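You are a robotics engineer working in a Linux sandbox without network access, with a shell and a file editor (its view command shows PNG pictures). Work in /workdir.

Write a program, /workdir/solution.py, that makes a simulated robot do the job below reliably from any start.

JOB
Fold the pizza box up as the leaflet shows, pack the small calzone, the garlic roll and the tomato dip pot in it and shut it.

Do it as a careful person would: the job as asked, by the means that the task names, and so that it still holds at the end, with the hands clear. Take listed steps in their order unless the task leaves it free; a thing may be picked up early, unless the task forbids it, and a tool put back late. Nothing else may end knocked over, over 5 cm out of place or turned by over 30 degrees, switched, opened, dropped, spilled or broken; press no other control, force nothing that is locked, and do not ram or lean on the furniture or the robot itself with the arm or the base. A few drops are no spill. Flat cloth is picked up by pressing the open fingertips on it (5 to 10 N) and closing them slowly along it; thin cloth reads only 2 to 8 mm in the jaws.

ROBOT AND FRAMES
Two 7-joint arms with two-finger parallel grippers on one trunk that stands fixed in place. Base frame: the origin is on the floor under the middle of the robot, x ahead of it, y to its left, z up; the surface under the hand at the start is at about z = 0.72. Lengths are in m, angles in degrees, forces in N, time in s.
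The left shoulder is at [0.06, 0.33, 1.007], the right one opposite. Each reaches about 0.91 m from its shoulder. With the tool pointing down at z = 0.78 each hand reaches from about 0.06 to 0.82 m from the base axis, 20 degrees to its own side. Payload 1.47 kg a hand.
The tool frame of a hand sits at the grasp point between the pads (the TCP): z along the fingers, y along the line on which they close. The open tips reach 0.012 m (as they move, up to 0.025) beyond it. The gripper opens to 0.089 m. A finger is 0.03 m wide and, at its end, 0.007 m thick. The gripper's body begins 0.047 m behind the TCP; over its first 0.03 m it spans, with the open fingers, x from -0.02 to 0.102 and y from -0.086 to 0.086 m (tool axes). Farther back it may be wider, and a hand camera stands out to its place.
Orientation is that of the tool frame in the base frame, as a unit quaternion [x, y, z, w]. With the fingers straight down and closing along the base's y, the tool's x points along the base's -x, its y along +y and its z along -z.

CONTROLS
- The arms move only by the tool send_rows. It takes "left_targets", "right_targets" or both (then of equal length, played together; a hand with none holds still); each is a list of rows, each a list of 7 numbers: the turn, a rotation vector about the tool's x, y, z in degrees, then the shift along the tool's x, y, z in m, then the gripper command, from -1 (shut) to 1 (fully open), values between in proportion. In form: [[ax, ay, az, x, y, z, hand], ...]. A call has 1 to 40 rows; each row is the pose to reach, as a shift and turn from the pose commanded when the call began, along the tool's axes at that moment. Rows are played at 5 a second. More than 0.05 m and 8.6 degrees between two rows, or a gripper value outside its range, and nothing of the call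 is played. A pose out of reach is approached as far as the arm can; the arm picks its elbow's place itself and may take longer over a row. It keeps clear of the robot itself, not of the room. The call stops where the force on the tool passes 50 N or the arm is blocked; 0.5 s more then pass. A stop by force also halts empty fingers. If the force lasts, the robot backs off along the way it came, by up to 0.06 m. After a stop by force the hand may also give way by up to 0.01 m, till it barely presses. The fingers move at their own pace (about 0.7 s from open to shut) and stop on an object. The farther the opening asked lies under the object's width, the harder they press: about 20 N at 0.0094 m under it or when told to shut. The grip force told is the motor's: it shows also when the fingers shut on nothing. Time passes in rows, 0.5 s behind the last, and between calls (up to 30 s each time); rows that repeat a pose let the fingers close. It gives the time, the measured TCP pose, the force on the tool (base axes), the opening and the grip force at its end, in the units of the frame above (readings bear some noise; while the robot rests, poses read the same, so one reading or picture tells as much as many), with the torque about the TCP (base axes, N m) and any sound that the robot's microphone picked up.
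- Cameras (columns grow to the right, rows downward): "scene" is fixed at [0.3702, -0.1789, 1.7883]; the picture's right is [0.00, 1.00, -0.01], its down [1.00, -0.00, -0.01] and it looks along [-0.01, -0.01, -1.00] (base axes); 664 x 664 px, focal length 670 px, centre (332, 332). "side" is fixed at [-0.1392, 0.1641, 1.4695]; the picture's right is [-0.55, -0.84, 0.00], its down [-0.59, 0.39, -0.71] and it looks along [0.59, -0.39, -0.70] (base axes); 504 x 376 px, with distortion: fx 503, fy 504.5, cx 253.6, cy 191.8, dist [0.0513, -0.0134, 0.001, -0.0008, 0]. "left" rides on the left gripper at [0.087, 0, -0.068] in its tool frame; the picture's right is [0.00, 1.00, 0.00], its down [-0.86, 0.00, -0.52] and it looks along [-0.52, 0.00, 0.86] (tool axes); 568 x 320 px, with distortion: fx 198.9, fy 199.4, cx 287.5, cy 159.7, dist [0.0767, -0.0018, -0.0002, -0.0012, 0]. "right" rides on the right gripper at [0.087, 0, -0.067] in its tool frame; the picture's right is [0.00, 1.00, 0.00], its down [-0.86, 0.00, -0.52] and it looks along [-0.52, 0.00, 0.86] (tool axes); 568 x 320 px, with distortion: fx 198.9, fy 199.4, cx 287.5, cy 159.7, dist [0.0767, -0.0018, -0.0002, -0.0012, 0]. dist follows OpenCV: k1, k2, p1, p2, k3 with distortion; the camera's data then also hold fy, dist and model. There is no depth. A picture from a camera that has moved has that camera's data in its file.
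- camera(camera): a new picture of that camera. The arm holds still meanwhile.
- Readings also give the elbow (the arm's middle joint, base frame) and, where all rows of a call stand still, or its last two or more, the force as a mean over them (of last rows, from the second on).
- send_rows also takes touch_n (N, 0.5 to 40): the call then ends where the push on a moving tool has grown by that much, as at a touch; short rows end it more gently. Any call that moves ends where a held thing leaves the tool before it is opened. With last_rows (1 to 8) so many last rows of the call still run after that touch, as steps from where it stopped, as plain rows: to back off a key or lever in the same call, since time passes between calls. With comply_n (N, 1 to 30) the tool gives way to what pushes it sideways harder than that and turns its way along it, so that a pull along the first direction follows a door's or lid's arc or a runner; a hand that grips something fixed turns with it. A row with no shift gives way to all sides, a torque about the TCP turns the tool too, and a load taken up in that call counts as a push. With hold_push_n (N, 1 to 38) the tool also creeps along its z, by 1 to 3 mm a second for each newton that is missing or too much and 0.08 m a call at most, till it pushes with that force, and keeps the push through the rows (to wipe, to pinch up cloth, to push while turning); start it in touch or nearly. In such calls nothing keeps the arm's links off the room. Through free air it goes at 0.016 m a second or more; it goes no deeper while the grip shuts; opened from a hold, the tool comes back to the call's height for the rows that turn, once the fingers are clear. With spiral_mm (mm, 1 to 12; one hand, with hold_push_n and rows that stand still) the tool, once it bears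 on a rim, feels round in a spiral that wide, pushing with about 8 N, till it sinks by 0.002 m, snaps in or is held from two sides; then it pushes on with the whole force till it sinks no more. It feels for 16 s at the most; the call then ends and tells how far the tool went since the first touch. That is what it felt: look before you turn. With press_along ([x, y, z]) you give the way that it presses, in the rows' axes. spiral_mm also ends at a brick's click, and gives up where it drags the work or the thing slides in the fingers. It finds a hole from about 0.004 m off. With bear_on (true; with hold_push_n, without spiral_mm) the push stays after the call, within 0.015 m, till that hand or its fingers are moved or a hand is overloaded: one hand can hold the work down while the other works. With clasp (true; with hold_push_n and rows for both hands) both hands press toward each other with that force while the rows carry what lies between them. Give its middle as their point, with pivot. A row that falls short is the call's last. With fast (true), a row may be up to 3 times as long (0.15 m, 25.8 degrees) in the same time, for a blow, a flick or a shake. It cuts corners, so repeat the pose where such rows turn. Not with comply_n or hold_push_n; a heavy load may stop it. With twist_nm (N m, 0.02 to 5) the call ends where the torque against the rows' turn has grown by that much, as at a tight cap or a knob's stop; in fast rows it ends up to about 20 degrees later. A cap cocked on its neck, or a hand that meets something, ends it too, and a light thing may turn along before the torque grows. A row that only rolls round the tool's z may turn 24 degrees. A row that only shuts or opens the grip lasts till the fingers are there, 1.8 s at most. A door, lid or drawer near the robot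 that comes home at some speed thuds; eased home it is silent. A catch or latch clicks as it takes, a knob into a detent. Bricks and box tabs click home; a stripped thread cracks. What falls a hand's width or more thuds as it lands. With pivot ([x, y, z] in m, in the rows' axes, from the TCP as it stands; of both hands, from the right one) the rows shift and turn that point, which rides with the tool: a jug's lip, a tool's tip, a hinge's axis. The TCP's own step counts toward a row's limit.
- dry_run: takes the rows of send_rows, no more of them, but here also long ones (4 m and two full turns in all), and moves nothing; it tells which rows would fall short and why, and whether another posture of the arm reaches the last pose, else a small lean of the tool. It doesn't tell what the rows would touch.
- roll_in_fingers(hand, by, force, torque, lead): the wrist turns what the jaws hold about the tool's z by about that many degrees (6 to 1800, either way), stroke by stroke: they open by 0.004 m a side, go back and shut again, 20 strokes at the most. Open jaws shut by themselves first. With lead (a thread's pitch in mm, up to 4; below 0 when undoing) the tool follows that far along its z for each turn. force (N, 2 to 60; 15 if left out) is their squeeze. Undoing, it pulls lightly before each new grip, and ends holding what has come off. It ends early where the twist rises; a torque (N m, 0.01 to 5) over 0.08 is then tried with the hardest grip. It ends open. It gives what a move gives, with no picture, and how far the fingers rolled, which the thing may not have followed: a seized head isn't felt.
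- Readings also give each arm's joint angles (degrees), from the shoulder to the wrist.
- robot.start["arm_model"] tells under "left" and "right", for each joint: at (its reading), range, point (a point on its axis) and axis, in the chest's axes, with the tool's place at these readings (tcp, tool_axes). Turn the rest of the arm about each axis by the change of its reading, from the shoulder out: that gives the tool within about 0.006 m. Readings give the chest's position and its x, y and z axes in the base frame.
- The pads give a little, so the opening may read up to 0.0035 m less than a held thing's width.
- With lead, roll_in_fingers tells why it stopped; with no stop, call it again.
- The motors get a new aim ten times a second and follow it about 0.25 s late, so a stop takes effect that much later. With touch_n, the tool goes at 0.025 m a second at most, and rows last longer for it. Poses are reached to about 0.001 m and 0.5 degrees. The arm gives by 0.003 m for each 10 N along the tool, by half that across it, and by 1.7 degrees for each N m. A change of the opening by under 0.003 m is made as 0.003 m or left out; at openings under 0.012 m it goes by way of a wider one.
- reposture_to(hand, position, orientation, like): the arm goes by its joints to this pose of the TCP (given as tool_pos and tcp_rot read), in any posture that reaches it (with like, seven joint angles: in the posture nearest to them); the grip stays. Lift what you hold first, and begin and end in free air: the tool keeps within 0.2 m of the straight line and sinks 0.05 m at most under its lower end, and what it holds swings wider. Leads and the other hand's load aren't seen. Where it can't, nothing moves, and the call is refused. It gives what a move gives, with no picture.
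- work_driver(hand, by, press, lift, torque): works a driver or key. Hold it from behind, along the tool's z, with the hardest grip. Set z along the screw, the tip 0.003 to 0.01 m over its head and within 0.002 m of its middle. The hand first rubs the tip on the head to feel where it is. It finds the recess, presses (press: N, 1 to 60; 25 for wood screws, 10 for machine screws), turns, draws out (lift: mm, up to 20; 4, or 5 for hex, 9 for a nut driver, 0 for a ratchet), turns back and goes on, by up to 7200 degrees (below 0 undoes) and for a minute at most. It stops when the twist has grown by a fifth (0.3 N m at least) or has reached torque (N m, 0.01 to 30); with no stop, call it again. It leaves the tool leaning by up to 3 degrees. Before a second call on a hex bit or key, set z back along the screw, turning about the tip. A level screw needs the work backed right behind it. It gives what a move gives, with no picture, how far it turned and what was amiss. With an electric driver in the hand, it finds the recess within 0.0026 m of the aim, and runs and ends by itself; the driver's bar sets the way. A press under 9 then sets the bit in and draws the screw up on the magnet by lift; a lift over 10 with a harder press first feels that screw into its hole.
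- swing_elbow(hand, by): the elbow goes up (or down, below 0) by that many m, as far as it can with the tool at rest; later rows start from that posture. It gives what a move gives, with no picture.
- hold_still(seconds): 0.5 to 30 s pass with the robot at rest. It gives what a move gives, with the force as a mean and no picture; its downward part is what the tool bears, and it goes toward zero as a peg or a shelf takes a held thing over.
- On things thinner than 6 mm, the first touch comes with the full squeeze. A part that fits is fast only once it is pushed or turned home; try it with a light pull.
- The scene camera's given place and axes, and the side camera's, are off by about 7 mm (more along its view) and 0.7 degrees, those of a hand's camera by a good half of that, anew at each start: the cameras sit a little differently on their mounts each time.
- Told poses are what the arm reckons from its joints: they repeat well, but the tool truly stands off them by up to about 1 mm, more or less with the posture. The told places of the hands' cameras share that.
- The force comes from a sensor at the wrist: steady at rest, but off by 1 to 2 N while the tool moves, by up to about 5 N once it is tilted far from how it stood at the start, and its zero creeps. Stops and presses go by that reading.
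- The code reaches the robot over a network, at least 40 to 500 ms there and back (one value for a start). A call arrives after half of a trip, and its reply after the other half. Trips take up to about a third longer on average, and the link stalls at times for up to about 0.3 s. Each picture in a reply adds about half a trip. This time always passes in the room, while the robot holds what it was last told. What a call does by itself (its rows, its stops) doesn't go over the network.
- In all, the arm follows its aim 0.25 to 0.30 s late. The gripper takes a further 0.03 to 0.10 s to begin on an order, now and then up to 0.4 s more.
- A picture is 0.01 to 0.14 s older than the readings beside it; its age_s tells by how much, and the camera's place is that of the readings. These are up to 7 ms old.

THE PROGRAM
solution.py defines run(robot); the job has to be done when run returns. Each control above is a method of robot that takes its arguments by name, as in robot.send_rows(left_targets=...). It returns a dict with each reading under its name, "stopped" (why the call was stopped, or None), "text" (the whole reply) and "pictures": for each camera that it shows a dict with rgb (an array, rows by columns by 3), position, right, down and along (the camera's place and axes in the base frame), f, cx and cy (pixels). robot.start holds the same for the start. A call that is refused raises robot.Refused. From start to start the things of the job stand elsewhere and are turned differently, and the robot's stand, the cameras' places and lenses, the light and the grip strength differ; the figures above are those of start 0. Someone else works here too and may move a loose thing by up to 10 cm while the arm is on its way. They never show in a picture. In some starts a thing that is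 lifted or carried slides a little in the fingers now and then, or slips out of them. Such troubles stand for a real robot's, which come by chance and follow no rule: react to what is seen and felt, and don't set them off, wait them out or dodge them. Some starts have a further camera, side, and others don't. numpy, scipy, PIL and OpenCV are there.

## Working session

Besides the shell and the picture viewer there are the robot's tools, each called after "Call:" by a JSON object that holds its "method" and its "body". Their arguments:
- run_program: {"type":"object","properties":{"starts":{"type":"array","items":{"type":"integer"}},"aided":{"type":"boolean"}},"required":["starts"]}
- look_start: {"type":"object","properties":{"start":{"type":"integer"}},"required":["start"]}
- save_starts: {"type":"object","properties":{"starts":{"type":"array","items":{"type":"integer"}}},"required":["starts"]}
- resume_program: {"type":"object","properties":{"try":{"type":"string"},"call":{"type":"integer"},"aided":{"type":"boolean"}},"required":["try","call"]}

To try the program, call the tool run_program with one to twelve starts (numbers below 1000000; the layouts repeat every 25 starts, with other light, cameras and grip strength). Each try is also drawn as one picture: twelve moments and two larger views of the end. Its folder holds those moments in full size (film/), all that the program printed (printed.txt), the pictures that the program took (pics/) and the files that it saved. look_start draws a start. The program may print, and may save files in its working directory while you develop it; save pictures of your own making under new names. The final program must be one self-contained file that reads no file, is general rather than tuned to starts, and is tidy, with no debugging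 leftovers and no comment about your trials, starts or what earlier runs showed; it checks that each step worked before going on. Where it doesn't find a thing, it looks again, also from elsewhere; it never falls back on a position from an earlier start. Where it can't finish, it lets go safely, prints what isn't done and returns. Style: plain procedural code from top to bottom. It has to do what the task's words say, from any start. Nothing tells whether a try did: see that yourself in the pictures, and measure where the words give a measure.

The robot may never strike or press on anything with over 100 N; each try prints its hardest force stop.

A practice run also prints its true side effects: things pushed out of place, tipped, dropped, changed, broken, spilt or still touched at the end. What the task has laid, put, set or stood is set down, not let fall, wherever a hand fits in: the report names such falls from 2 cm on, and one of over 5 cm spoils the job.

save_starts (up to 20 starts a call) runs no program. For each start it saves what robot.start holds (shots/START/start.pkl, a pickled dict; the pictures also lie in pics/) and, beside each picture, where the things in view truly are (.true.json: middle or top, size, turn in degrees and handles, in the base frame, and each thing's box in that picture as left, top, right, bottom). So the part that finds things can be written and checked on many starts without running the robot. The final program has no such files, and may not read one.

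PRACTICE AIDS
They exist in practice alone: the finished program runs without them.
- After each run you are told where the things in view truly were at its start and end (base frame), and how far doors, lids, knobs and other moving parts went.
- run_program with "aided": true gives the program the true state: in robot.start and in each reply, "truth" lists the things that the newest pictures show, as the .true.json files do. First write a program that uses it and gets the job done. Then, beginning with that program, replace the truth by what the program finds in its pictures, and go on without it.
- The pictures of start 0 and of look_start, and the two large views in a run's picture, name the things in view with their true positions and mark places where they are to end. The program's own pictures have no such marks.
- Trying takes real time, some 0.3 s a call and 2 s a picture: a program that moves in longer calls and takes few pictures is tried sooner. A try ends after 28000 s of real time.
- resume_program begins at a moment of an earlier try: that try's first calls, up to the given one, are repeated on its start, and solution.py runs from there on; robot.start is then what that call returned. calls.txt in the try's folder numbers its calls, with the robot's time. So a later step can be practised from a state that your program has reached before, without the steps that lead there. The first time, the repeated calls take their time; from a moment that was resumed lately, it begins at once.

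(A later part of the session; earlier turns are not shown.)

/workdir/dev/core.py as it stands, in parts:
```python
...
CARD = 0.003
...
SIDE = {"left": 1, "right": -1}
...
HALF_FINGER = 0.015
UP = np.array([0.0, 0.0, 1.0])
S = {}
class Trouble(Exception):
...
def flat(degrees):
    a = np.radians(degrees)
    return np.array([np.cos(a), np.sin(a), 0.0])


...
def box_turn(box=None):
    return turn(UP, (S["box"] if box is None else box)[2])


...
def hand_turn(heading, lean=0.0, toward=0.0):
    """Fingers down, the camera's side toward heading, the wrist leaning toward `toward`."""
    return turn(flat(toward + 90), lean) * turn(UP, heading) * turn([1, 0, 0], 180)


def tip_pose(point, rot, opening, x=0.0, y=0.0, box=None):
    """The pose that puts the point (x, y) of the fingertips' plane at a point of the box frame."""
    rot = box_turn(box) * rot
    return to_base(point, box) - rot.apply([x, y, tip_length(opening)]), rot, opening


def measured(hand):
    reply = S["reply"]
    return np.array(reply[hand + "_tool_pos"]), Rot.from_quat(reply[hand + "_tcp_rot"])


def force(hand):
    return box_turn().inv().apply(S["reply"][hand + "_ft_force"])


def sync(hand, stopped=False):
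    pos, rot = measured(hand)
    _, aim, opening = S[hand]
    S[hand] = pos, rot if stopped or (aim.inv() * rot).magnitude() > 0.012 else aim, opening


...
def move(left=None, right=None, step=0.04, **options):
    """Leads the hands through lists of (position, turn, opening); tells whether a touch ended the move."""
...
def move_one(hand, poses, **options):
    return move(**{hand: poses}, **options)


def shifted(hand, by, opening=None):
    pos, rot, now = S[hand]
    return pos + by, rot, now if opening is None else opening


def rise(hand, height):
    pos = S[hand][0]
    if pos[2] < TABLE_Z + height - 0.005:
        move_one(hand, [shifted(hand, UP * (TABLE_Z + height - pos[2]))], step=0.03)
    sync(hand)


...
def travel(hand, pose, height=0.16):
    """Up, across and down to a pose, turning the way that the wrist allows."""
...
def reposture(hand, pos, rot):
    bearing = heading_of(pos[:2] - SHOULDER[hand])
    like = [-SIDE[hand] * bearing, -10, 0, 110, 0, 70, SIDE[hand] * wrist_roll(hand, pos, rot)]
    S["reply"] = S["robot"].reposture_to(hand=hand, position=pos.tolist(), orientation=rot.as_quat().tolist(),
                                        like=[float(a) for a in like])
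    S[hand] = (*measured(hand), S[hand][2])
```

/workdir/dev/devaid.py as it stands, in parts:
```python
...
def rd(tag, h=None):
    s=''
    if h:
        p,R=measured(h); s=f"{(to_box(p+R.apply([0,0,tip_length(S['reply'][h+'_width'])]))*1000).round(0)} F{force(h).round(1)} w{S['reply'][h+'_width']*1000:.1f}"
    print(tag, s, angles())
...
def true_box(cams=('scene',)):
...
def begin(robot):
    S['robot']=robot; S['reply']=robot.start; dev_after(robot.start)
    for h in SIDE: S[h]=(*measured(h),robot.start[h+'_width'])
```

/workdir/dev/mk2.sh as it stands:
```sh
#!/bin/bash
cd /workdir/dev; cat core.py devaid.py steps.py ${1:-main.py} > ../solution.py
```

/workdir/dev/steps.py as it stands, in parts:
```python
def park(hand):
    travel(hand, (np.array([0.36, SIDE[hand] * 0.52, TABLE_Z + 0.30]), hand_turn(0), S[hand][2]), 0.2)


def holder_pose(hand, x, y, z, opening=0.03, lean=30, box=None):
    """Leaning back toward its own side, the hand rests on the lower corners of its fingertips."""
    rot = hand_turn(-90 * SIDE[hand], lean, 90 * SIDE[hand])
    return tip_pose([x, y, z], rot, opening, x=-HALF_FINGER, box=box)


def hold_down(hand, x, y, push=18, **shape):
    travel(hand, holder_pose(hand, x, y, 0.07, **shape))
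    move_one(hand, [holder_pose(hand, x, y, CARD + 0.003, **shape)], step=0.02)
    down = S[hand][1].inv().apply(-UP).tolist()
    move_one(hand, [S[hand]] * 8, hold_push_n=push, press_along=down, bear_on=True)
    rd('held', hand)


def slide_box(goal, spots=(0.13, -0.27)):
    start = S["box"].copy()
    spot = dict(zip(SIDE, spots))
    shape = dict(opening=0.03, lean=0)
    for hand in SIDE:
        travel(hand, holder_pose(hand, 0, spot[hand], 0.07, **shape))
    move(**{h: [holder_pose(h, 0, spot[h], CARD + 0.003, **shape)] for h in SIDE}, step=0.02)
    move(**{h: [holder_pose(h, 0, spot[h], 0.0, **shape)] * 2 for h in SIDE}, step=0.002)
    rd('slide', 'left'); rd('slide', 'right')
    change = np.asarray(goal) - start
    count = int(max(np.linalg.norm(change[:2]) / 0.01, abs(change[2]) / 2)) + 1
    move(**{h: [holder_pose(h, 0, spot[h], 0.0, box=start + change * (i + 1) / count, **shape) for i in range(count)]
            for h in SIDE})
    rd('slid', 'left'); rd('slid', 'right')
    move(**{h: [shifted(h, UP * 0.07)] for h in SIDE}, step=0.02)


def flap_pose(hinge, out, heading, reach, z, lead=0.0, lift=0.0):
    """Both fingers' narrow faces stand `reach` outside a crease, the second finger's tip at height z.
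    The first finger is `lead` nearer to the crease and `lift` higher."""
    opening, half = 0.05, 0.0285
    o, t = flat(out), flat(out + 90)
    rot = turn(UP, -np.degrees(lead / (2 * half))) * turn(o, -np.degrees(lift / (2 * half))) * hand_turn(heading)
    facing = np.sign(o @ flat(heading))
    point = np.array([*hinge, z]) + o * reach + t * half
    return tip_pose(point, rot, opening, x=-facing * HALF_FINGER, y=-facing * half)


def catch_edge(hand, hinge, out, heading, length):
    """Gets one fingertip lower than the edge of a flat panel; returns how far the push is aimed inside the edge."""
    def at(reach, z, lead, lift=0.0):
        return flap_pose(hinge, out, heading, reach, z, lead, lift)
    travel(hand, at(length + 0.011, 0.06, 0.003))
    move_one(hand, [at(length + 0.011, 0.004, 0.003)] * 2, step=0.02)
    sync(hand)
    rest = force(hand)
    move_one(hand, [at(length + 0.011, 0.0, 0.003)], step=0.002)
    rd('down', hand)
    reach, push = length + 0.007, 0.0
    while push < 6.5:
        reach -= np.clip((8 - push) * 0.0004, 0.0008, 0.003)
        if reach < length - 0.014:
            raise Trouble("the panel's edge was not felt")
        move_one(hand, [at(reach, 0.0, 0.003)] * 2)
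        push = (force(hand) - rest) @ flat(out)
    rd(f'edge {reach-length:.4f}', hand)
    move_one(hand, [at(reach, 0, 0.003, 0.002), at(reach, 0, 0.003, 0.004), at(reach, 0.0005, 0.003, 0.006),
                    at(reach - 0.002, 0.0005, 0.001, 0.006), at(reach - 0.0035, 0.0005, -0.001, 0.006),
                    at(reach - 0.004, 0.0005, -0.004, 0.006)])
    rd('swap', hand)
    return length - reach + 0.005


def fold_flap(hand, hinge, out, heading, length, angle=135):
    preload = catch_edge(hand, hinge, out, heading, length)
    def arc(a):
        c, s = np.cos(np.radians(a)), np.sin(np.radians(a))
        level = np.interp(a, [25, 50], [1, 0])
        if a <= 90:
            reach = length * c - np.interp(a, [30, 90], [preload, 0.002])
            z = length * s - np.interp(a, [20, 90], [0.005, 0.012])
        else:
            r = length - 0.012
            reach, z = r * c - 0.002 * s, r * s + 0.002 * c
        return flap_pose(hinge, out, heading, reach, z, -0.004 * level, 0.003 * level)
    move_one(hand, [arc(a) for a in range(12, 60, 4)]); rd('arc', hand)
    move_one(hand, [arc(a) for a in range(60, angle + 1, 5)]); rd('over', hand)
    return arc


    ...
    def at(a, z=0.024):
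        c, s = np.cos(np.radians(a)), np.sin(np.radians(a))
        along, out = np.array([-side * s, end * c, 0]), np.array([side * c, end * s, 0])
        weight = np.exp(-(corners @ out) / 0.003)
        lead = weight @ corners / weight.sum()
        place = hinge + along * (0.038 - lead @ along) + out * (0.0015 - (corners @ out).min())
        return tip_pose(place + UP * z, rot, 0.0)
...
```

```bash
cd /workdir/dev; python3 - <<'EOF'
s=open('steps.py').read()
a=s.index('def slide_box'); b=s.index('def flap_pose')
s=s[:a]+'''def slide_box(goal, spots=(0.13, -0.27)):
    start = S["box"].copy()
    spot = dict(zip(SIDE, spots))
    def over(hand, z, box=None):
        return tip_pose([0, spot[hand], z], hand_turn(0), 0.0, box=box)
    for hand in SIDE:
        travel(hand, over(hand, 0.06))
    move(**{h: [over(h, CARD + 0.002)] for h in SIDE}, step=0.02)
    change = np.asarray(goal) - start
    count = int(max(np.linalg.norm(change[:2]) / 0.01, abs(change[2]) / 2)) + 1
    shares = [0] * 6 + [(i + 1) / count for i in range(count)] + [1] * 2
    move(**{h: [over(h, CARD + 0.002, start + change * s) for s in shares] for h in SIDE}, hold_push_n=10)
    rd('slid', 'left'); rd('slid', 'right')
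    move(**{h: [shifted(h, UP * 0.07)] for h in SIDE}, step=0.02)
    for hand in SIDE:
        sync(hand)


'''+s[b:]
s=s.replace('''    move_one(hand, [at(reach, 0, 0.003, 0.002), at(reach, 0, 0.003, 0.004), at(reach, 0.0005, 0.003, 0.006),
                    at(reach - 0.002, 0.0005, 0.001, 0.006), at(reach - 0.0035, 0.0005, -0.001, 0.006),
                    at(reach - 0.004, 0.0005, -0.004, 0.006)])
''','''    for p in [at(reach, 0, 0.003, 0.002), at(reach, 0, 0.003, 0.004), at(reach, 0.0005, 0.003, 0.006),at(reach-.001, 0.0005, 0.003, 0.008),
                    at(reach - 0.002, 0.0005, 0.001, 0.008), at(reach - 0.0035, 0.0005, -0.001, 0.008),
                    at(reach - 0.004, 0.0005, -0.004, 0.008)]:
        move_one(hand,[p]); rd('  step',hand)
''')
open('steps.py','w').write(s)
EOF
cat > main.py <<'EOF'

def run(robot):
    begin(robot); true_box()
    for h in SIDE:
        reposture(h, np.array([0.36, SIDE[h]*0.45, 1.05]), hand_turn(0))
    slide_box([0.39,-0.24,0]); true_box()
    rise('left',0.16); park('left')
    hold_down('right',0.06,0.0); true_box()
    arc=fold_flap('left',(-0.1015,0),180,0,0.048,140)
    move_one('left',[arc(a) for a in range(130,49,-10)]+[arc(50)]*3); rd('back','left')
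    true_box()
    print(S['reply']['left_joint angles'],S['reply']['right_joint angles'])
EOF
./mk2.sh
```

```text
(no output)
```

Call:
{"method": "run_program", "body": {"starts": [0], "aided": true}}

```text
start 0: the program ran to its end; ended at 65 s after 39 calls; force stops 0; side effects: pizza box is still touched; picture: runs/017_start0/film.png
truly, at the start (base frame, m): pizza box middle [0.404, -0.229, 0.721], turned 166.0 degrees; small calzone middle [0.524, 0.097, 0.748], turned -84.0 degrees; pizza box inside top [0.404, -0.231, 0.723], turned 166.0 degrees; garlic roll middle [0.405, 0.086, 0.748], turned 96.0 degrees; tomato dip pot middle [0.323, 0.078, 0.748], turned -84.0 degrees; pizza box left side middle [0.526, -0.26, 0.721], turned to 0.0 degrees (shut 90.0, open 0.0); serving board middle [0.44, 0.089, 0.726], turned -84.0 degrees; box leaflet middle [0.797, -0.219, 0.853], turned -76.0 degrees; pizza box left back ear middle [0.494, -0.387, 0.721], turned to 0.0 degrees (shut 90.0, open 0.0); pizza box left front ear middle [0.559, -0.132, 0.721], turned to -0.0 degrees (shut 90.0, open 0.0); pizza box inner wall middle [0.45, -0.05, 0.721], turned to 0.0 degrees (shut 90.0, open 0.0); pizza box back wall middle [0.372, -0.356, 0.721], turned to 0.0 degrees (shut 90.0, open 0.0); pizza box wall top middle [0.444, -0.076, 0.721], turned to -0.0 degrees (shut 90.0, open 0.0); pizza box front wall middle [0.437, -0.103, 0.721], turned to -0.0 degrees (shut 90.0, open 0.0); pizza box right front ear middle [0.316, -0.07, 0.721], turned to -0.0 degrees (shut 90.0, open 0.0); pizza box left lid wing middle [0.453, -0.51, 0.721], turned to 0.0 degrees (shut 90.0, open 0.0)
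truly, at the end (base frame, m): pizza box middle [0.405, -0.24, 0.721], turned 174.0 degrees; small calzone middle [0.524, 0.097, 0.748], turned -84.0 degrees; pizza box inside top [0.405, -0.242, 0.723], turned 174.0 degrees; garlic roll middle [0.405, 0.086, 0.748], turned 96.0 degrees; tomato dip pot middle [0.323, 0.078, 0.748], turned -84.0 degrees; pizza box right side middle [0.28, -0.227, 0.722], turned to 0.1 degrees (shut 90.0, open 0.0); pizza box left side middle [0.53, -0.253, 0.722], turned to 0.1 degrees (shut 90.0, open 0.0); pizza box right back ear middle [0.267, -0.356, 0.722], turned to 0.0 degrees (shut 90.0, open 0.0); pizza box right front ear middle [0.294, -0.095, 0.722], turned to 0.0 degrees (shut 90.0, open 0.0); pizza box front wall middle [0.419, -0.11, 0.721], turned to 0.0 degrees (shut 90.0, open 0.0); pizza box back wall middle [0.391, -0.37, 0.721], turned to 0.0 degrees (shut 90.0, open 0.0); pizza box left back ear middle [0.516, -0.383, 0.722], turned to 0.1 degrees (shut 90.0, open 0.0); pizza box left front ear middle [0.544, -0.122, 0.722], turned to 0.1 degrees (shut 90.0, open 0.0); pizza box wall top middle [0.422, -0.083, 0.722], turned to 0.2 degrees (shut 90.0, open 0.0); pizza box inner wall middle [0.425, -0.056, 0.722], turned to 0.0 degrees (shut 90.0, open 0.0); pizza box lid middle [0.378, -0.495, 0.722], turned to -0.0 degrees (shut 90.0, open 0.0)
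truly, parts that move: pizza box left side turns from 90 (shut) to 0 (open) degrees: 0 at the start, 0 to 0.1 on the way, 0.1 at the end; pizza box left back ear turns from 90 (shut) to 0 (open) degrees: 0 at the start, 0 to 0.1 on the way, 0.1 at the end; pizza box left front ear turns from 90 (shut) to 0 (open) degrees: -0 at the start, -0 to 0.1 on the way, 0.1 at the end; pizza box inner wall turns from 90 (shut) to 0 (open) degrees: 0 at the start, 0 to 0 on the way, 0 at the end; pizza box back wall turns from 90 (shut) to 0 (open) degrees: 0 at the start, 0 to 0 on the way, 0 at the end; pizza box wall top turns from 90 (shut) to 0 (open) degrees: -0 at the start, -0 to 0.2 on the way, 0.2 at the end; pizza box front wall turns from 90 (shut) to 0 (open) degrees: -0 at the start, -0 to -0 on the way, 0 at the end; pizza box right front ear turns from 90 (shut) to 0 (open) degrees: -0 at the start, -0 to -0 on the way, 0 at the end
box [  0.404  -0.229 -14.299] 
slid [-37. 113.   3.] F[4.4 2.6 9.5] w0.0 
slid [  55. -276.    3.] F[-4.6 -1.4 10.2] w0.0 
box [ 0.397 -0.239 -6.2  ] 
held [61. 13. 10.] F[-5.1 -1.6 18. ] w31.6 
box [ 0.398 -0.239 -6.219] 
down [-174.    1.    0.] F[ 0.1 -0.2  0.2] w50.5 
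edge -0.0059 [-163.    0.    1.] F[-7.2  0.7  1.6] w50.5 
  step [-163.    0.    1.] F[-7.3  2.1  1.6] w50.5 Rside=2
  step [-163.   -0.    2.] F[-7.   2.5  1.9] w50.5 Rside=4
  step [-162.    0.    3.] F[-5.1 -0.6 -0.7] w50.5 Rside=6
  step [-158.    0.    4.] F[-2.4 -0.3  0.1] w50.5 
  step [-159.   -1.    4.] F[-4.1  1.7  1.4] w50.0 
  step [-160.   -1.    4.] F[-5.3  1.6  1.1] w50.0 
  step [-161.   -2.    4.] F[-5.8  0.5  1.2] w50.0 
swap [-161.   -2.    4.] F[-5.8  0.5  1.2] w50.0 
arc [-136.    0.   31.] F[-0.2  0.1 -0.1] w50.5 
over [-87.  -0.  21.] F[ 0.3 -0.3  0.2] w50.5 
back [-139.    0.   29.] F[-0.   0.1  0.1] w50.5 
box [ 0.405 -0.24  -6.204] 
[42.2, 42.6, 33.3, 97.6, -29.6, 48.7, 82.1] [23.6, 17.4, -21.3, 139.5, 66.9, 39.3, -139.7]
```

```bash
cd /workdir/dev
python3 - <<'EOF'
s=open('steps.py').read()
a=s.index('def holder_pose'); b=s.index('def slide_box')
s=s[:a]+'''def holder_pose(hand, x, y, z, lean=30):
    """Leaning back toward its own side, the hand rests on the lower corner of its shut fingertips."""
    rot = hand_turn(-90 * SIDE[hand], lean, 90 * SIDE[hand])
    return tip_pose([x, y, z], rot, 0.0, x=-HALF_FINGER)


def press_to(hand, wanted, rest):
    """Leans on what the hand touches until it pushes with the force wanted (box axes)."""
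    for _ in range(8):
        lack = np.asarray(wanted) + force(hand) - rest
        if np.abs(lack).max() < 1.5:
            return
        move_one(hand, [shifted(hand, box_turn().apply(np.clip(lack * 0.0003, -0.003, 0.003)))] * 2)
    raise Trouble("the card could not be held down")


def hold_down(hand, x, y, brace=(0, 0), push=20, **shape):
    travel(hand, holder_pose(hand, x, y, 0.07, **shape))
    move_one(hand, [holder_pose(hand, x, y, CARD + 0.004, **shape)] * 2, step=0.02)
    S[hand, "rest"] = force(hand)
    move_one(hand, [holder_pose(hand, x, y, CARD - 0.001, **shape)], step=0.002)
    press_to(hand, [*brace, -push], S[hand, "rest"])
    rd('held', hand)


'''+s[b:]
a=s.index('def catch_edge'); b=s.index('def fold_flap')
s=s[:a]+'''def catch_edge(hand, hinge, out, heading, length):
    """Gets one fingertip lower than the edge of a flat panel; returns how far the push is aimed inside the edge."""
    def at(reach, z, lead, lift):
        return flap_pose(hinge, out, heading, reach, z, lead, lift)
    travel(hand, at(length - 0.025, 0.06, 0.003, -0.001))
    move_one(hand, [at(length - 0.025, CARD + 0.005, 0.003, -0.001)] * 2, step=0.02)
    sync(hand)
    rest = force(hand)
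    move_one(hand, [at(length - 0.025, CARD - 0.001, 0.003, -0.001)] * 2, step=0.002)
    table = measured(hand)[0][2] - at(length - 0.025, CARD + 0.001, 0.003, -0.001)[0][2]
    rd(f'card {table:.4f}', hand)
    z = table + 0.001
    move_one(hand, [at(length - 0.025, 0.008, 0.003, -0.001), at(length + 0.011, 0.008, 0.003, -0.001)], step=0.02)
    move_one(hand, [at(length + 0.011, z, 0.003, -0.001)] * 2, step=0.003)
    rd('down', hand)
    reach, push = length + 0.007, 0.0
    while push < 8:
        reach -= np.clip((9.5 - push) * 0.0004, 0.0008, 0.003)
        if reach < length - 0.016:
            raise Trouble("the panel's edge was not felt")
        move_one(hand, [at(reach, z, 0.003, -0.001)] * 2)
        push = (force(hand) - rest) @ flat(out)
    rd(f'edge {reach-length:.4f}', hand)
    z = table + 0.0005
    for p in [at(reach, z, 0.003, 0.002), at(reach, z, 0.003, 0.004), at(reach - 0.0005, z, 0.003, 0.005),
              at(reach - 0.002, z, 0.001, 0.005), at(reach - 0.004, z, -0.001, 0.005),
              at(reach - 0.004, z, -0.004, 0.005)]:
        move_one(hand,[p]); rd('  step',hand)
    return length - reach + 0.005


'''+s[b:]
open('steps.py','w').write(s)
EOF
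cat > main.py <<'EOF'

def run(robot):
    begin(robot); true_box()
    for h in SIDE:
        reposture(h, np.array([0.36, SIDE[h]*0.45, 1.05]), hand_turn(0))
    slide_box([0.385,-0.25,10]); true_box()
    rise('right',0.16); park('right')
    hold_down('left',0.0,0.0,brace=(-4,0)); true_box()
    reposture('right',np.array([0.26,-0.42,0.95]),hand_turn(170))
    print(S['reply']['left_joint angles'],S['reply']['right_joint angles'])
    arc=fold_flap('right',(-0.1015,0),180,180,0.048,140)
    print(S['reply']['left_joint angles'],S['reply']['right_joint angles'])
    move_one('right',[arc(a) for a in range(130,49,-10)]+[arc(50)]*3); rd('back','right')
    for i in range(2):
        move_one('right',[arc(a) for a in range(60,141,10)]); rd('over','right')
        move_one('right',[arc(a) for a in range(130,49,-10)]+[arc(50)]*3); rd('back','right')
    move_one('right',[arc(a) for a in range(60,141,10)]); robot.hold_still(seconds=30)
    move_one('right',[arc(a) for a in range(130,49,-10)]+[arc(50)]*3); rd('back after wait','right')
    true_box()
EOF
./mk2.sh
```

```text
(no output)
```

Call:
{"method": "run_program", "body": {"starts": [0], "aided": true}}

```text
start 0: the program crashed; ended at 40 s after 24 calls; force stops 0; side effects: pizza box is still touched; picture: runs/018_start0/film.png
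truly, at the start (base frame, m): pizza box middle [0.404, -0.229, 0.721], turned 166.0 degrees; small calzone middle [0.524, 0.097, 0.748], turned -84.0 degrees; pizza box inside top [0.404, -0.231, 0.723], turned 166.0 degrees; garlic roll middle [0.405, 0.086, 0.748], turned 96.0 degrees; tomato dip pot middle [0.323, 0.078, 0.748], turned -84.0 degrees; pizza box left side middle [0.526, -0.26, 0.721], turned to 0.0 degrees (shut 90.0, open 0.0); serving board middle [0.44, 0.089, 0.726], turned -84.0 degrees; box leaflet middle [0.797, -0.219, 0.853], turned -76.0 degrees; pizza box left back ear middle [0.494, -0.387, 0.721], turned to 0.0 degrees (shut 90.0, open 0.0); pizza box left front ear middle [0.559, -0.132, 0.721], turned to -0.0 degrees (shut 90.0, open 0.0); pizza box inner wall middle [0.45, -0.05, 0.721], turned to 0.0 degrees (shut 90.0, open 0.0); pizza box back wall middle [0.372, -0.356, 0.721], turned to 0.0 degrees (shut 90.0, open 0.0); pizza box wall top middle [0.444, -0.076, 0.721], turned to -0.0 degrees (shut 90.0, open 0.0); pizza box front wall middle [0.437, -0.103, 0.721], turned to -0.0 degrees (shut 90.0, open 0.0); pizza box right front ear middle [0.316, -0.07, 0.721], turned to -0.0 degrees (shut 90.0, open 0.0); pizza box left lid wing middle [0.453, -0.51, 0.721], turned to 0.0 degrees (shut 90.0, open 0.0)
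truly, at the end (base frame, m): pizza box middle [0.391, -0.249, 0.721], turned -180.0 degrees; small calzone middle [0.524, 0.097, 0.748], turned -84.0 degrees; pizza box inside top [0.391, -0.25, 0.723], turned -180.0 degrees; garlic roll middle [0.405, 0.086, 0.748], turned 96.0 degrees; tomato dip pot middle [0.323, 0.078, 0.748], turned -84.0 degrees; pizza box right side middle [0.265, -0.249, 0.722], turned to 0.1 degrees (shut 90.0, open 0.0); pizza box left side middle [0.517, -0.248, 0.722], turned to 0.0 degrees (shut 90.0, open 0.0); pizza box back wall middle [0.392, -0.38, 0.721], turned to 0.0 degrees (shut 90.0, open 0.0); pizza box front wall middle [0.39, -0.118, 0.721], turned to 0.0 degrees (shut 90.0, open 0.0); pizza box wall top middle [0.39, -0.091, 0.722], turned to 0.4 degrees (shut 90.0, open 0.0); pizza box right back ear middle [0.266, -0.38, 0.722], turned to 0.0 degrees (shut 90.0, open 0.0); pizza box left back ear middle [0.517, -0.378, 0.722], turned to 0.0 degrees (shut 90.0, open 0.0); pizza box right front ear middle [0.265, -0.117, 0.722], turned to 0.1 degrees (shut 90.0, open 0.0); pizza box left front ear middle [0.516, -0.116, 0.722], turned to 0.1 degrees (shut 90.0, open 0.0); pizza box inner wall middle [0.39, -0.064, 0.722], turned to -0.0 degrees (shut 90.0, open 0.0); pizza box lid middle [0.392, -0.505, 0.721], turned to -0.0 degrees (shut 90.0, open 0.0)
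truly, parts that move: pizza box left side turns from 90 (shut) to 0 (open) degrees: 0 at the start, 0 to 0 on the way, 0 at the end; pizza box left back ear turns from 90 (shut) to 0 (open) degrees: 0 at the start, 0 to 0 on the way, 0 at the end; pizza box left front ear turns from 90 (shut) to 0 (open) degrees: -0 at the start, -0 to 0.1 on the way, 0.1 at the end; pizza box inner wall turns from 90 (shut) to 0 (open) degrees: 0 at the start, 0 to 0 on the way, -0 at the end; pizza box back wall turns from 90 (shut) to 0 (open) degrees: 0 at the start, 0 to 0 on the way, 0 at the end; pizza box wall top turns from 90 (shut) to 0 (open) degrees: -0 at the start, -0 to 0.4 on the way, 0.4 at the end; pizza box front wall turns from 90 (shut) to 0 (open) degrees: -0 at the start, -0 to -0 on the way, 0 at the end; pizza box right front ear turns from 90 (shut) to 0 (open) degrees: -0 at the start, -0 to 0.1 on the way, 0.1 at the end
box [  0.404  -0.229 -14.299] 
slid [-62.  95.   3.] F[ 2.8  2.8 10. ] w0.0 
slid [  97. -272.    3.] F[-4.  -1.1  9.7] w0.0 
box [ 0.391 -0.249  0.359] 
Traceback (most recent call last):
  File "solution.py", line 334, in run
    hold_down('left',0.0,0.0,brace=(-4,0)); true_box()
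    ~~~~~~~~~^^^^^^^^^^^^^^^^^^^^^^^^^^^^^
  File "solution.py", line 229, in hold_down
    press_to(hand, [*brace, -push], S[hand, "rest"])
    ~~~~~~~~^^^^^^^^^^^^^^^^^^^^^^^^^^^^^^^^^^^^^^^^
  File "solution.py", line 221, in press_to
    raise Trouble("the card could not be held down")
<run_path>.Trouble: the card could not be held down
```

```bash
cd /workdir/dev; cat ../runs/018_start0/calls.txt | cut -c1-150 | tail -16; python3 - <<'EOF'
s=open('steps.py').read()
s=s.replace('''        if np.abs(lack).max() < 1.5:
            return
''','''        rd(f'  lack {lack.round(1)}',hand)
        if np.abs(lack).max() < 1.5:
            return
''').replace('''    raise Trouble("the card could not be held down")''','''    print("the card could not be held down")''')
open('steps.py','w').write(s)
EOF
./mk2.sh
```

```text
9 19.8 s camera
10 21.0 s send_rows
11 22.0 s send_rows
12 23.4 s send_rows
13 24.8 s send_rows
14 29.2 s send_rows
15 30.9 s send_rows
16 32.0 s send_rows
17 33.1 s send_rows
18 34.1 s send_rows
19 35.1 s send_rows
20 36.1 s send_rows
21 37.1 s send_rows
22 38.1 s send_rows
23 39.1 s send_rows
24 40.1 s send_rows
```

Call:
{"method": "run_program", "body": {"starts": [0], "aided": true}}

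```text
start 0: the program ran to its end; ended at 129 s after 54 calls; force stops 0; side effects: pizza box is still touched; picture: runs/019_start0/film.png
truly, at the start (base frame, m): pizza box middle [0.404, -0.229, 0.721], turned 166.0 degrees; small calzone middle [0.524, 0.097, 0.748], turned -84.0 degrees; pizza box inside top [0.404, -0.231, 0.723], turned 166.0 degrees; garlic roll middle [0.405, 0.086, 0.748], turned 96.0 degrees; tomato dip pot middle [0.323, 0.078, 0.748], turned -84.0 degrees; pizza box left side middle [0.526, -0.26, 0.721], turned to 0.0 degrees (shut 90.0, open 0.0); serving board middle [0.44, 0.089, 0.726], turned -84.0 degrees; box leaflet middle [0.797, -0.219, 0.853], turned -76.0 degrees; pizza box left back ear middle [0.494, -0.387, 0.721], turned to 0.0 degrees (shut 90.0, open 0.0); pizza box left front ear middle [0.559, -0.132, 0.721], turned to -0.0 degrees (shut 90.0, open 0.0); pizza box inner wall middle [0.45, -0.05, 0.721], turned to 0.0 degrees (shut 90.0, open 0.0); pizza box back wall middle [0.372, -0.356, 0.721], turned to 0.0 degrees (shut 90.0, open 0.0); pizza box wall top middle [0.444, -0.076, 0.721], turned to -0.0 degrees (shut 90.0, open 0.0); pizza box front wall middle [0.437, -0.103, 0.721], turned to -0.0 degrees (shut 90.0, open 0.0); pizza box right front ear middle [0.316, -0.07, 0.721], turned to -0.0 degrees (shut 90.0, open 0.0); pizza box left lid wing middle [0.453, -0.51, 0.721], turned to 0.0 degrees (shut 90.0, open 0.0)
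truly, at the end (base frame, m): pizza box middle [0.396, -0.249, 0.721], turned -179.0 degrees; small calzone middle [0.524, 0.097, 0.748], turned -84.0 degrees; pizza box inside top [0.396, -0.251, 0.723], turned -179.0 degrees; garlic roll middle [0.405, 0.086, 0.748], turned 96.0 degrees; tomato dip pot middle [0.323, 0.078, 0.748], turned -84.0 degrees; pizza box right side middle [0.291, -0.25, 0.745], turned to 81.1 degrees (shut 90.0, open 0.0); pizza box front wall middle [0.394, -0.118, 0.722], turned to 0.1 degrees (shut 90.0, open 0.0); pizza box left side middle [0.521, -0.248, 0.722], turned to 0.2 degrees (shut 90.0, open 0.0); pizza box back wall middle [0.397, -0.38, 0.721], turned to 0.1 degrees (shut 90.0, open 0.0); pizza box right front ear middle [0.289, -0.118, 0.745], turned to -1.0 degrees (shut 90.0, open 0.0); pizza box right back ear middle [0.291, -0.381, 0.745], turned to -1.0 degrees (shut 90.0, open 0.0); pizza box wall top middle [0.394, -0.091, 0.722], turned to 0.2 degrees (shut 90.0, open 0.0); pizza box inner wall middle [0.394, -0.064, 0.722], turned to 0.0 degrees (shut 90.0, open 0.0); pizza box left front ear middle [0.52, -0.115, 0.722], turned to 0.1 degrees (shut 90.0, open 0.0); pizza box left back ear middle [0.523, -0.378, 0.722], turned to 0.2 degrees (shut 90.0, open 0.0); pizza box lid middle [0.398, -0.505, 0.722], turned to -0.1 degrees (shut 90.0, open 0.0)
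truly, parts that move: pizza box left side turns from 90 (shut) to 0 (open) degrees: 0 at the start, 0 to 0.3 on the way, 0.2 at the end; pizza box left back ear turns from 90 (shut) to 0 (open) degrees: 0 at the start, 0 to 0.2 on the way, 0.2 at the end; pizza box left front ear turns from 90 (shut) to 0 (open) degrees: -0 at the start, -0 to 0.1 on the way, 0.1 at the end; pizza box inner wall turns from 90 (shut) to 0 (open) degrees: 0 at the start, 0 to 0 on the way, 0 at the end; pizza box back wall turns from 90 (shut) to 0 (open) degrees: 0 at the start, 0 to 0.1 on the way, 0.1 at the end; pizza box wall top turns from 90 (shut) to 0 (open) degrees: -0 at the start, -0 to 0.2 on the way, 0.2 at the end; pizza box front wall turns from 90 (shut) to 0 (open) degrees: -0 at the start, -0 to 0.1 on the way, 0.1 at the end; pizza box right front ear turns from 90 (shut) to 0 (open) degrees: -0 at the start, -3.6 to 0.1 on the way, -1 at the end
box [  0.404  -0.229 -14.299] 
slid [-62.  94.   3.] F[2.4 2.8 9.8] w0.0 
slid [  97. -271.    3.] F[-4.8 -1.5 10.3] w0.0 
box [ 0.389 -0.248 -0.178] 
  lack [ -4.1   0.1 -17.4] [  0. -13.  11.] F[-2.1 -0.6  2.7] w0.0 
  lack [ -4.4   2.4 -13.6] [  0. -13.  10.] F[-2.4  1.7  6.5] w0.0 
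  lack [ -2.8   2.  -10.6] [  0. -13.  10.] F[-0.8  1.3  9.5] w0.0 
  lack [-3.7  4.5 -5.9] [  0. -13.  10.] F[-1.7  3.8 14.2] w0.0 
  lack [-2.3  1.7 -4.8] [  0. -13.  10.] F[-0.3  1.  15.3] w0.0 
  lack [-1.4  1.8 -3.7] [  0. -13.  10.] F[ 0.6  1.1 16.4] w0.0 
  lack [-0.5  1.  -1.6] [  0. -13.  10.] F[ 1.5  0.3 18.5] w0.0 
  lack [-0.5  0.7 -1.7] [  0. -13.  10.] F[ 1.5  0.  18.4] w0.0 
the card could not be held down
held [  0. -13.  10.] F[ 1.7  0.5 18.5] w0.0 
box [ 0.389 -0.248 -0.276] 
[23.5, 52.8, 35.6, 102.2, -32.8, 9.7, -17.5] [-59.4, -61.4, 27.6, 159.6, 24.5, 79.8, 140.1]
card -0.0005 [-138.    1.    3.] F[-1.1  0.3  5.4] w51.3 
down [-175.    1.    1.] F[-0.9 -0.4  3.4] w50.5 
edge -0.0034 [-166.    2.    1.] F[-9.5 -0.2  4. ] w50.5 
  step [-166.    1.    1.] F[-7.9 -0.1  2.7] w50.0 Rside=2
  step [-166.    1.    2.] F[-9.8 -0.9  2.7] w50.5 Rside=4
  step [-165.    1.    3.] F[-10.1  -0.9   1.4] w50.5 Rside=5
  step [-165.    1.    2.] F[-9.3  0.2  3.3] w50.8 Rside=5
  step [-165.    1.    2.] F[-10.9   0.3   4.8] w50.8 Rside=5
  step [-166.   -0.    3.] F[-10.6  -0.8   3.4] w50.8 Rside=5
arc [-144.   -0.   30.] F[-9.9 -1.5  2.4] w50.0 Rside=45
over [-89.   0.  24.] F[-3.3  0.2  7.1] w50.8 Rside=134
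[23.6, 52.8, 35.3, 102.1, -32.8, 9.5, -17.5] [85.3, -53.2, -83.9, 165.7, -73.6, 56.0, -111.7]
back [-142.   -0.   29.] F[-0.5 -0.1  0.2] w50.0 Rside=67
over [-89.   0.  24.] F[-4.1  0.7  7. ] w50.8 Rbackear=-1 Rfrontear=-1 Rside=135
back [-142.    0.   29.] F[-0.5 -0.1  0.6] w50.0 Rbackear=-1 Rfrontear=-1 Rside=71
over [-88.   1.  24.] F[-3.9  0.8  7.5] w50.8 Rbackear=-2 Rfrontear=-2 Rside=136
back [-142.   -0.   29.] F[-0.   0.7  0.5] w50.0 Rbackear=-1 Rfrontear=-1 Rside=73
back after wait [-142.   -0.   29.] F[-0.   0.1  0.5] w50.0 Rbackear=-1 Rfrontear=-1 Rside=81
box [ 0.396 -0.249  0.551] Rbackear=-1 Rfrontear=-1 Rside=81
```

```bash
cd /workdir/dev
python3 - <<'EOF'
s=open('steps.py').read()
s=s.replace("        rd(f'  lack {lack.round(1)}',hand)\n","")
s=s.replace("np.clip(lack * 0.0003, -0.003, 0.003)","np.clip(lack * [0.0003, 0.0003, 0.0005], -0.005, 0.005)").replace("if np.abs(lack).max() < 1.5:","if np.abs(lack).max() < 2:")
s=s.replace("np.interp(a, [30, 90], [preload, 0.002])","np.interp(a, [25, 60], [preload, 0.002])")
s=s.replace('''    for p in [at(reach, z, 0.003, 0.002), at(reach, z, 0.003, 0.004), at(reach - 0.0005, z, 0.003, 0.005),
              at(reach - 0.002, z, 0.001, 0.005), at(reach - 0.004, z, -0.001, 0.005),
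              at(reach - 0.004, z, -0.004, 0.005)]:
        move_one(hand,[p]); rd('  step',hand)
''','''    move_one(hand, [at(reach, z, 0.003, 0.002), at(reach, z, 0.003, 0.004), at(reach - 0.0005, z, 0.003, 0.0055),
                    at(reach - 0.002, z, 0.001, 0.0055), at(reach - 0.004, z, -0.001, 0.0055),
                    at(reach - 0.004, z, -0.004, 0.0055)])
    rd('swap', hand)
''')
open('steps.py','w').write(s)
EOF
cat > main.py <<'EOF'

def crease(hand, arc, times):
    for t in times:
        move_one(hand,[arc(a) for a in range(60,141,10)]); S['reply']=S['robot'].hold_still(seconds=t); rd('held over',hand)
        move_one(hand,[arc(a) for a in range(130,49,-10)]+[arc(50)]*3); rd('back',hand)

def run(robot):
    begin(robot); true_box()
    for h in SIDE:
        reposture(h, np.array([0.36, SIDE[h]*0.45, 1.05]), hand_turn(0))
    slide_box([0.385,-0.25,10]); true_box()
    rise('right',0.16); park('right')
    hold_down('left',0.0,0.0,brace=(-4,0),lean=22); true_box()
    reposture('right',np.array([0.26,-0.42,0.95]),hand_turn(170))
    arc=fold_flap('right',(-0.1015,0),180,180,0.048,140)
    move_one('right',[arc(a) for a in range(130,49,-10)]+[arc(50)]*3); rd('back','right')
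    crease('right',arc,[30,30,30])
    travel('right',(np.array([0.30,-0.45,0.95]),hand_turn(100),0.05))
    press_to('left',[4,0,-20],S['left','rest'])
    travel('right',(np.array([0.58,-0.40,0.95]),hand_turn(0),0.05))
    true_box()
    arc=fold_flap('right',(0.1015,0),0,0,0.048,140)
    move_one('right',[arc(a) for a in range(130,49,-10)]+[arc(50)]*3); rd('back','right')
    crease('right',arc,[5,10,30])
    rise('right',0.16); true_box()
    print(S['reply']['left_joint angles'],S['reply']['right_joint angles'])
EOF
./mk2.sh
```

```text
(no output)
```

Call:
{"method": "run_program", "body": {"starts": [0], "aided": true}}

```text
start 0: the program ran to its end; ended at 285 s after 80 calls; force stops 0; side effects: pizza box is still touched; picture: runs/020_start0/film.png
truly, at the start (base frame, m): pizza box middle [0.404, -0.229, 0.721], turned 166.0 degrees; small calzone middle [0.524, 0.097, 0.748], turned -84.0 degrees; pizza box inside top [0.404, -0.231, 0.723], turned 166.0 degrees; garlic roll middle [0.405, 0.086, 0.748], turned 96.0 degrees; tomato dip pot middle [0.323, 0.078, 0.748], turned -84.0 degrees; pizza box left side middle [0.526, -0.26, 0.721], turned to 0.0 degrees (shut 90.0, open 0.0); serving board middle [0.44, 0.089, 0.726], turned -84.0 degrees; box leaflet middle [0.797, -0.219, 0.853], turned -76.0 degrees; pizza box left back ear middle [0.494, -0.387, 0.721], turned to 0.0 degrees (shut 90.0, open 0.0); pizza box left front ear middle [0.559, -0.132, 0.721], turned to -0.0 degrees (shut 90.0, open 0.0); pizza box inner wall middle [0.45, -0.05, 0.721], turned to 0.0 degrees (shut 90.0, open 0.0); pizza box back wall middle [0.372, -0.356, 0.721], turned to 0.0 degrees (shut 90.0, open 0.0); pizza box wall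 top middle [0.444, -0.076, 0.721], turned to -0.0 degrees (shut 90.0, open 0.0); pizza box front wall middle [0.437, -0.103, 0.721], turned to -0.0 degrees (shut 90.0, open 0.0); pizza box right front ear middle [0.316, -0.07, 0.721], turned to -0.0 degrees (shut 90.0, open 0.0); pizza box left lid wing middle [0.453, -0.51, 0.721], turned to 0.0 degrees (shut 90.0, open 0.0)
truly, at the end (base frame, m): pizza box middle [0.397, -0.248, 0.721], turned -179.0 degrees; small calzone middle [0.524, 0.097, 0.748], turned -84.0 degrees; pizza box inside top [0.397, -0.25, 0.723], turned -179.0 degrees; garlic roll middle [0.405, 0.086, 0.748], turned 96.0 degrees; tomato dip pot middle [0.323, 0.078, 0.748], turned -84.0 degrees; pizza box right side middle [0.291, -0.25, 0.745], turned to 77.1 degrees (shut 90.0, open 0.0); pizza box left side middle [0.503, -0.246, 0.745], turned to 79.8 degrees (shut 90.0, open 0.0); pizza box back wall middle [0.4, -0.379, 0.721], turned to 0.1 degrees (shut 90.0, open 0.0); pizza box front wall middle [0.395, -0.117, 0.722], turned to 0.0 degrees (shut 90.0, open 0.0); pizza box right back ear middle [0.293, -0.38, 0.745], turned to 0.1 degrees (shut 90.0, open 0.0); pizza box wall top middle [0.395, -0.09, 0.722], turned to 0.3 degrees (shut 90.0, open 0.0); pizza box left back ear middle [0.505, -0.377, 0.745], turned to -0.3 degrees (shut 90.0, open 0.0); pizza box right front ear middle [0.288, -0.117, 0.745], turned to 0.0 degrees (shut 90.0, open 0.0); pizza box left front ear middle [0.501, -0.114, 0.745], turned to -0.3 degrees (shut 90.0, open 0.0); pizza box inner wall middle [0.394, -0.063, 0.722], turned to -0.0 degrees (shut 90.0, open 0.0); pizza box lid middle [0.402, -0.504, 0.722], turned to -0.1 degrees (shut 90.0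, open 0.0)
truly, parts that move: pizza box left side turns from 90 (shut) to 0 (open) degrees: 0 at the start, 0 to 134.3 on the way, 79.8 at the end; pizza box left back ear turns from 90 (shut) to 0 (open) degrees: 0 at the start, -0.3 to 0.2 on the way, -0.3 at the end; pizza box left front ear turns from 90 (shut) to 0 (open) degrees: -0 at the start, -0.3 to 0.1 on the way, -0.3 at the end; pizza box inner wall turns from 90 (shut) to 0 (open) degrees: 0 at the start, 0 to 0 on the way, -0 at the end; pizza box back wall turns from 90 (shut) to 0 (open) degrees: 0 at the start, 0 to 0.1 on the way, 0.1 at the end; pizza box wall top turns from 90 (shut) to 0 (open) degrees: -0 at the start, -0 to 0.4 on the way, 0.3 at the end; pizza box front wall turns from 90 (shut) to 0 (open) degrees: -0 at the start, -0 to 0.1 on the way, 0 at the end; pizza box right front ear turns from 90 (shut) to 0 (open) degrees: -0 at the start, -0 to 0.1 on the way, 0 at the end
box [  0.404  -0.229 -14.299] 
slid [-62.  95.   3.] F[ 2.8  2.8 10. ] w0.0 
slid [  97. -272.    3.] F[-4.  -1.1  9.7] w0.0 
box [ 0.391 -0.249  0.359] 
held [ -0. -14.   8.] F[ 0.8  1.4 19.3] w0.0 
box [ 0.391 -0.249  0.276] 
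card -0.0010 [-138.    1.    3.] F[-1.5  0.6  5.6] w51.3 
down [-173.    1.    0.] F[-1.5  0.2  4.8] w50.8 
edge -0.0027 [-165.    2.   -0.] F[-8.4  1.2  5. ] w51.3 
swap [-165.   -1.    2.] F[-11.6  -1.5   5.3] w51.3 Rside=5
arc [-148.    0.   30.] F[-14.7  -2.    4.6] w51.3 Rside=41
over [-91.   1.  25.] F[-16.7  -4.1  17.4] w50.8 Rside=129
back [-143.   -0.   29.] F[-0.3  0.2  0.9] w50.0 Rside=64
held over [-90.   1.  25.] F[-15.7  -2.1  16. ] w50.5 Rside=129
back [-143.    0.   28.] F[0.1 0.5 0.7] w50.0 Rside=77
held over [-90.   2.  25.] F[-15.4  -2.   14.4] w50.5 Rside=129
back [-143.   -0.   29.] F[-0.2  0.2  0.5] w50.0 Rside=77
held over [-90.   1.  25.] F[-15.8  -2.5  16.2] w50.5 Rside=129
back [-143.   -1.   29.] F[-0.3  0.1  0.3] w50.0 Rside=77
box [ 0.399 -0.248  0.686] Rside=77
card -0.0003 [138.  -1.   3.] F[-2.   0.4  4.7] w50.5 Rside=77
down [174.  -1.   1.] F[-0.9  0.3  2. ] w50.0 Rside=77
edge -0.0012 [166.  -1.   1.] F[ 8.3 -0.7 -0.4] w50.0 Rside=77
swap [166.   1.   4.] F[ 9.2 -0.3 -1.5] w49.7 Lside=7 Rside=77
arc [146.   0.  33.] F[7.9 1.4 1.5] w50.0 Lside=52 Rside=77
over [93.  0. 28.] F[ 6.8  0.  10.1] w50.5 Lside=132 Rside=77
back [145.  -0.  29.] F[-0.5  0.   0.2] w50.0 Lside=67 Rside=77
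held over [93. -1. 28.] F[ 7.5 -1.   9. ] w50.5 Lside=132 Rside=77
back [144.  -0.  29.] F[-0.5  0.2  0.6] w50.0 Lside=78 Rside=77
held over [93. -0. 27.] F[ 8.1 -1.1  7. ] w50.0 Lside=132 Rside=77
back [144.  -0.  29.] F[-0.5  0.   0.1] w50.0 Lside=79 Rside=77
held over [92. -1. 27.] F[ 7.5 -1.1  6.3] w50.0 Lside=133 Rside=77
back [145.   0.  29.] F[-0.5  0.2  0.2] w50.0 Lside=80 Rside=77
box [ 0.397 -0.248  0.827] Lside=80 Rside=77
[27.3, 53.1, 35.0, 95.0, -31.7, 22.5, -16.4] [51.7, 13.8, -43.9, 119.3, 12.2, 51.5, 0.0]
```

```bash
cd /workdir; ls runs/020_start0/film runs/020_start0/pics; cat dev/mont.py
```

```text
runs/020_start0/film:
00_0s.png
01_7s.png
02_20s.png
03_31s.png
04_37s.png
05_61s.png
06_76s.png
07_181s.png
08_198s.png
09_220s.png
10_280s.png
11_285s.png

runs/020_start0/pics:
000_left.json
000_left.png
000_right.json
000_right.png
000_scene.json
000_scene.png
000_side.json
000_side.png
001_scene.json
001_scene.png
012_scene.json
012_scene.png
028_scene.json
028_scene.png
072_scene.json
072_scene.png
100_scene.json
100_scene.png
import pickle,numpy as np,cv2,json
ims=[]
for s in range(25):
    d=pickle.load(open(f'shots/{s}/start.pkl','rb'))
    im=d['pictures']['scene']['rgb']
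    print(s,list(d['pictures']),im.shape,d['pictures']['scene']['position'],d['pictures']['scene']['f'],d['left_tool_pos'],d['right_tool_pos'],d['chest position'],d['arm_model']['left']['point'][0])
    T={t['name']:t for t in json.load(open(f'shots/{s}/pics/000_scene.true.json'))['things']}
    for n in T:
        if 'moves' not in T[n]:print('    ',n,T[n].get('centre'),T[n]['size'],T[n]['yaw'])
    im=cv2.resize(im,(400,400),interpolation=cv2.INTER_AREA)[:,:,::-1].copy()
    cv2.putText(im,str(s),(5,30),0,1,(0,0,255),2)
    ims.append(im)
cv2.imwrite('dev/m1.png',np.vstack([np.hstack(ims[i*4:i*4+4]) for i in range(3)]))
ims.append(ims[0]*0);ims.append(ims[0]*0);ims.append(ims[0]*0)
cv2.imwrite('dev/m2.png',np.vstack([np.hstack(ims[12+i*4:12+i*4+4]) for i in range(4)]))
```

View /workdir/runs/020_start0/film.png

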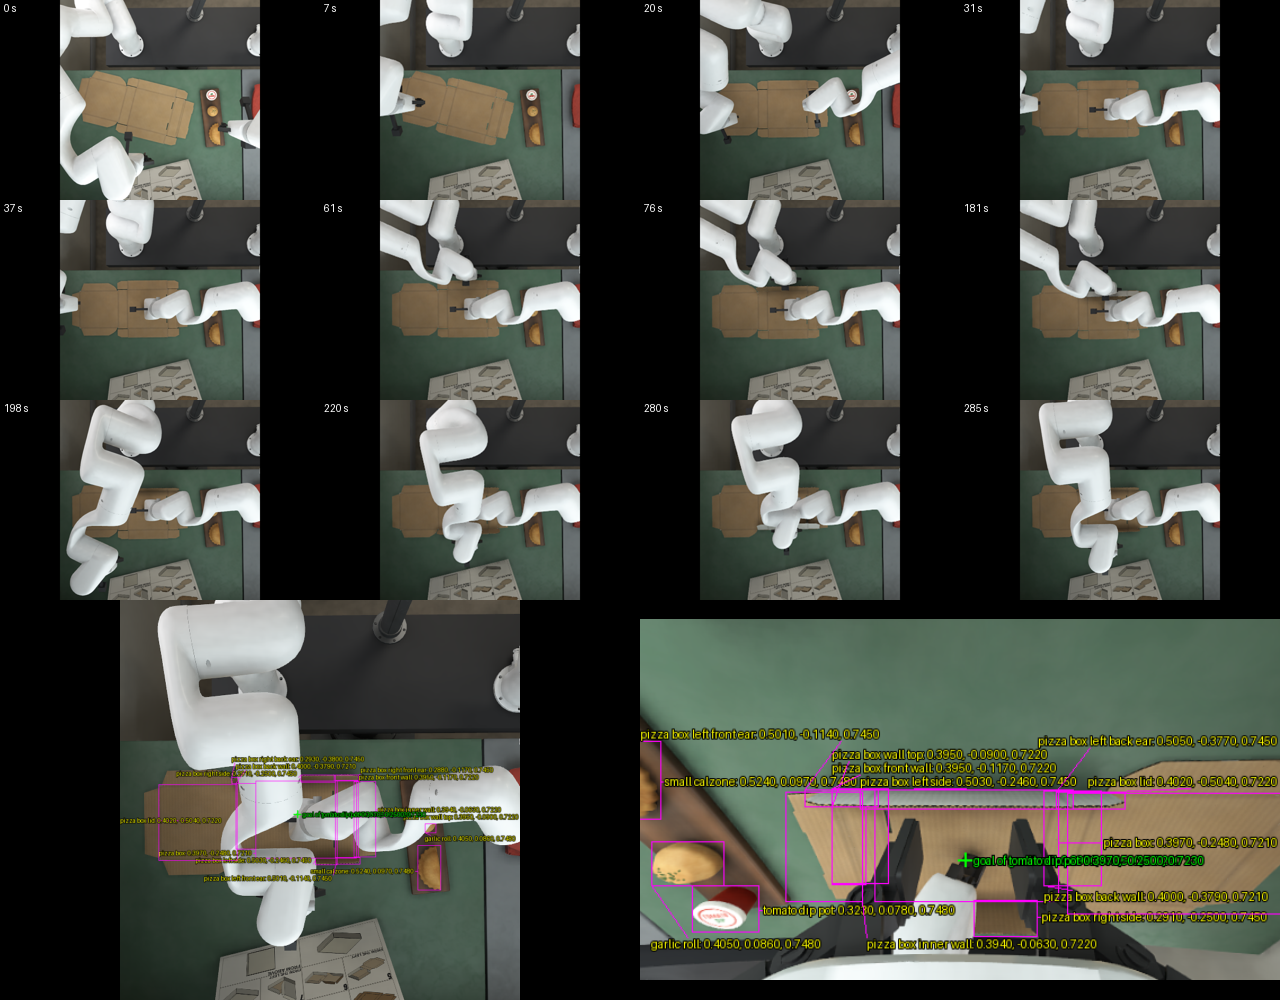

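```bash
cd /workdir; python3 -c "
import cv2,numpy as np
a=cv2.imread('runs/020_start0/film/07_181s.png');b=cv2.imread('runs/020_start0/film/10_280s.png');print(a.shape)
h,w=a.shape[:2]
f=lambda im:cv2.resize(im[int(h*.3):int(h*.85),int(w*.25):int(w*.8)],None,fx=2,fy=2,interpolation=cv2.INTER_CUBIC)
cv2.imwrite('dev/b.png',np.hstack([f(a),f(b)]))"
```

```text
(400, 640, 3)
```

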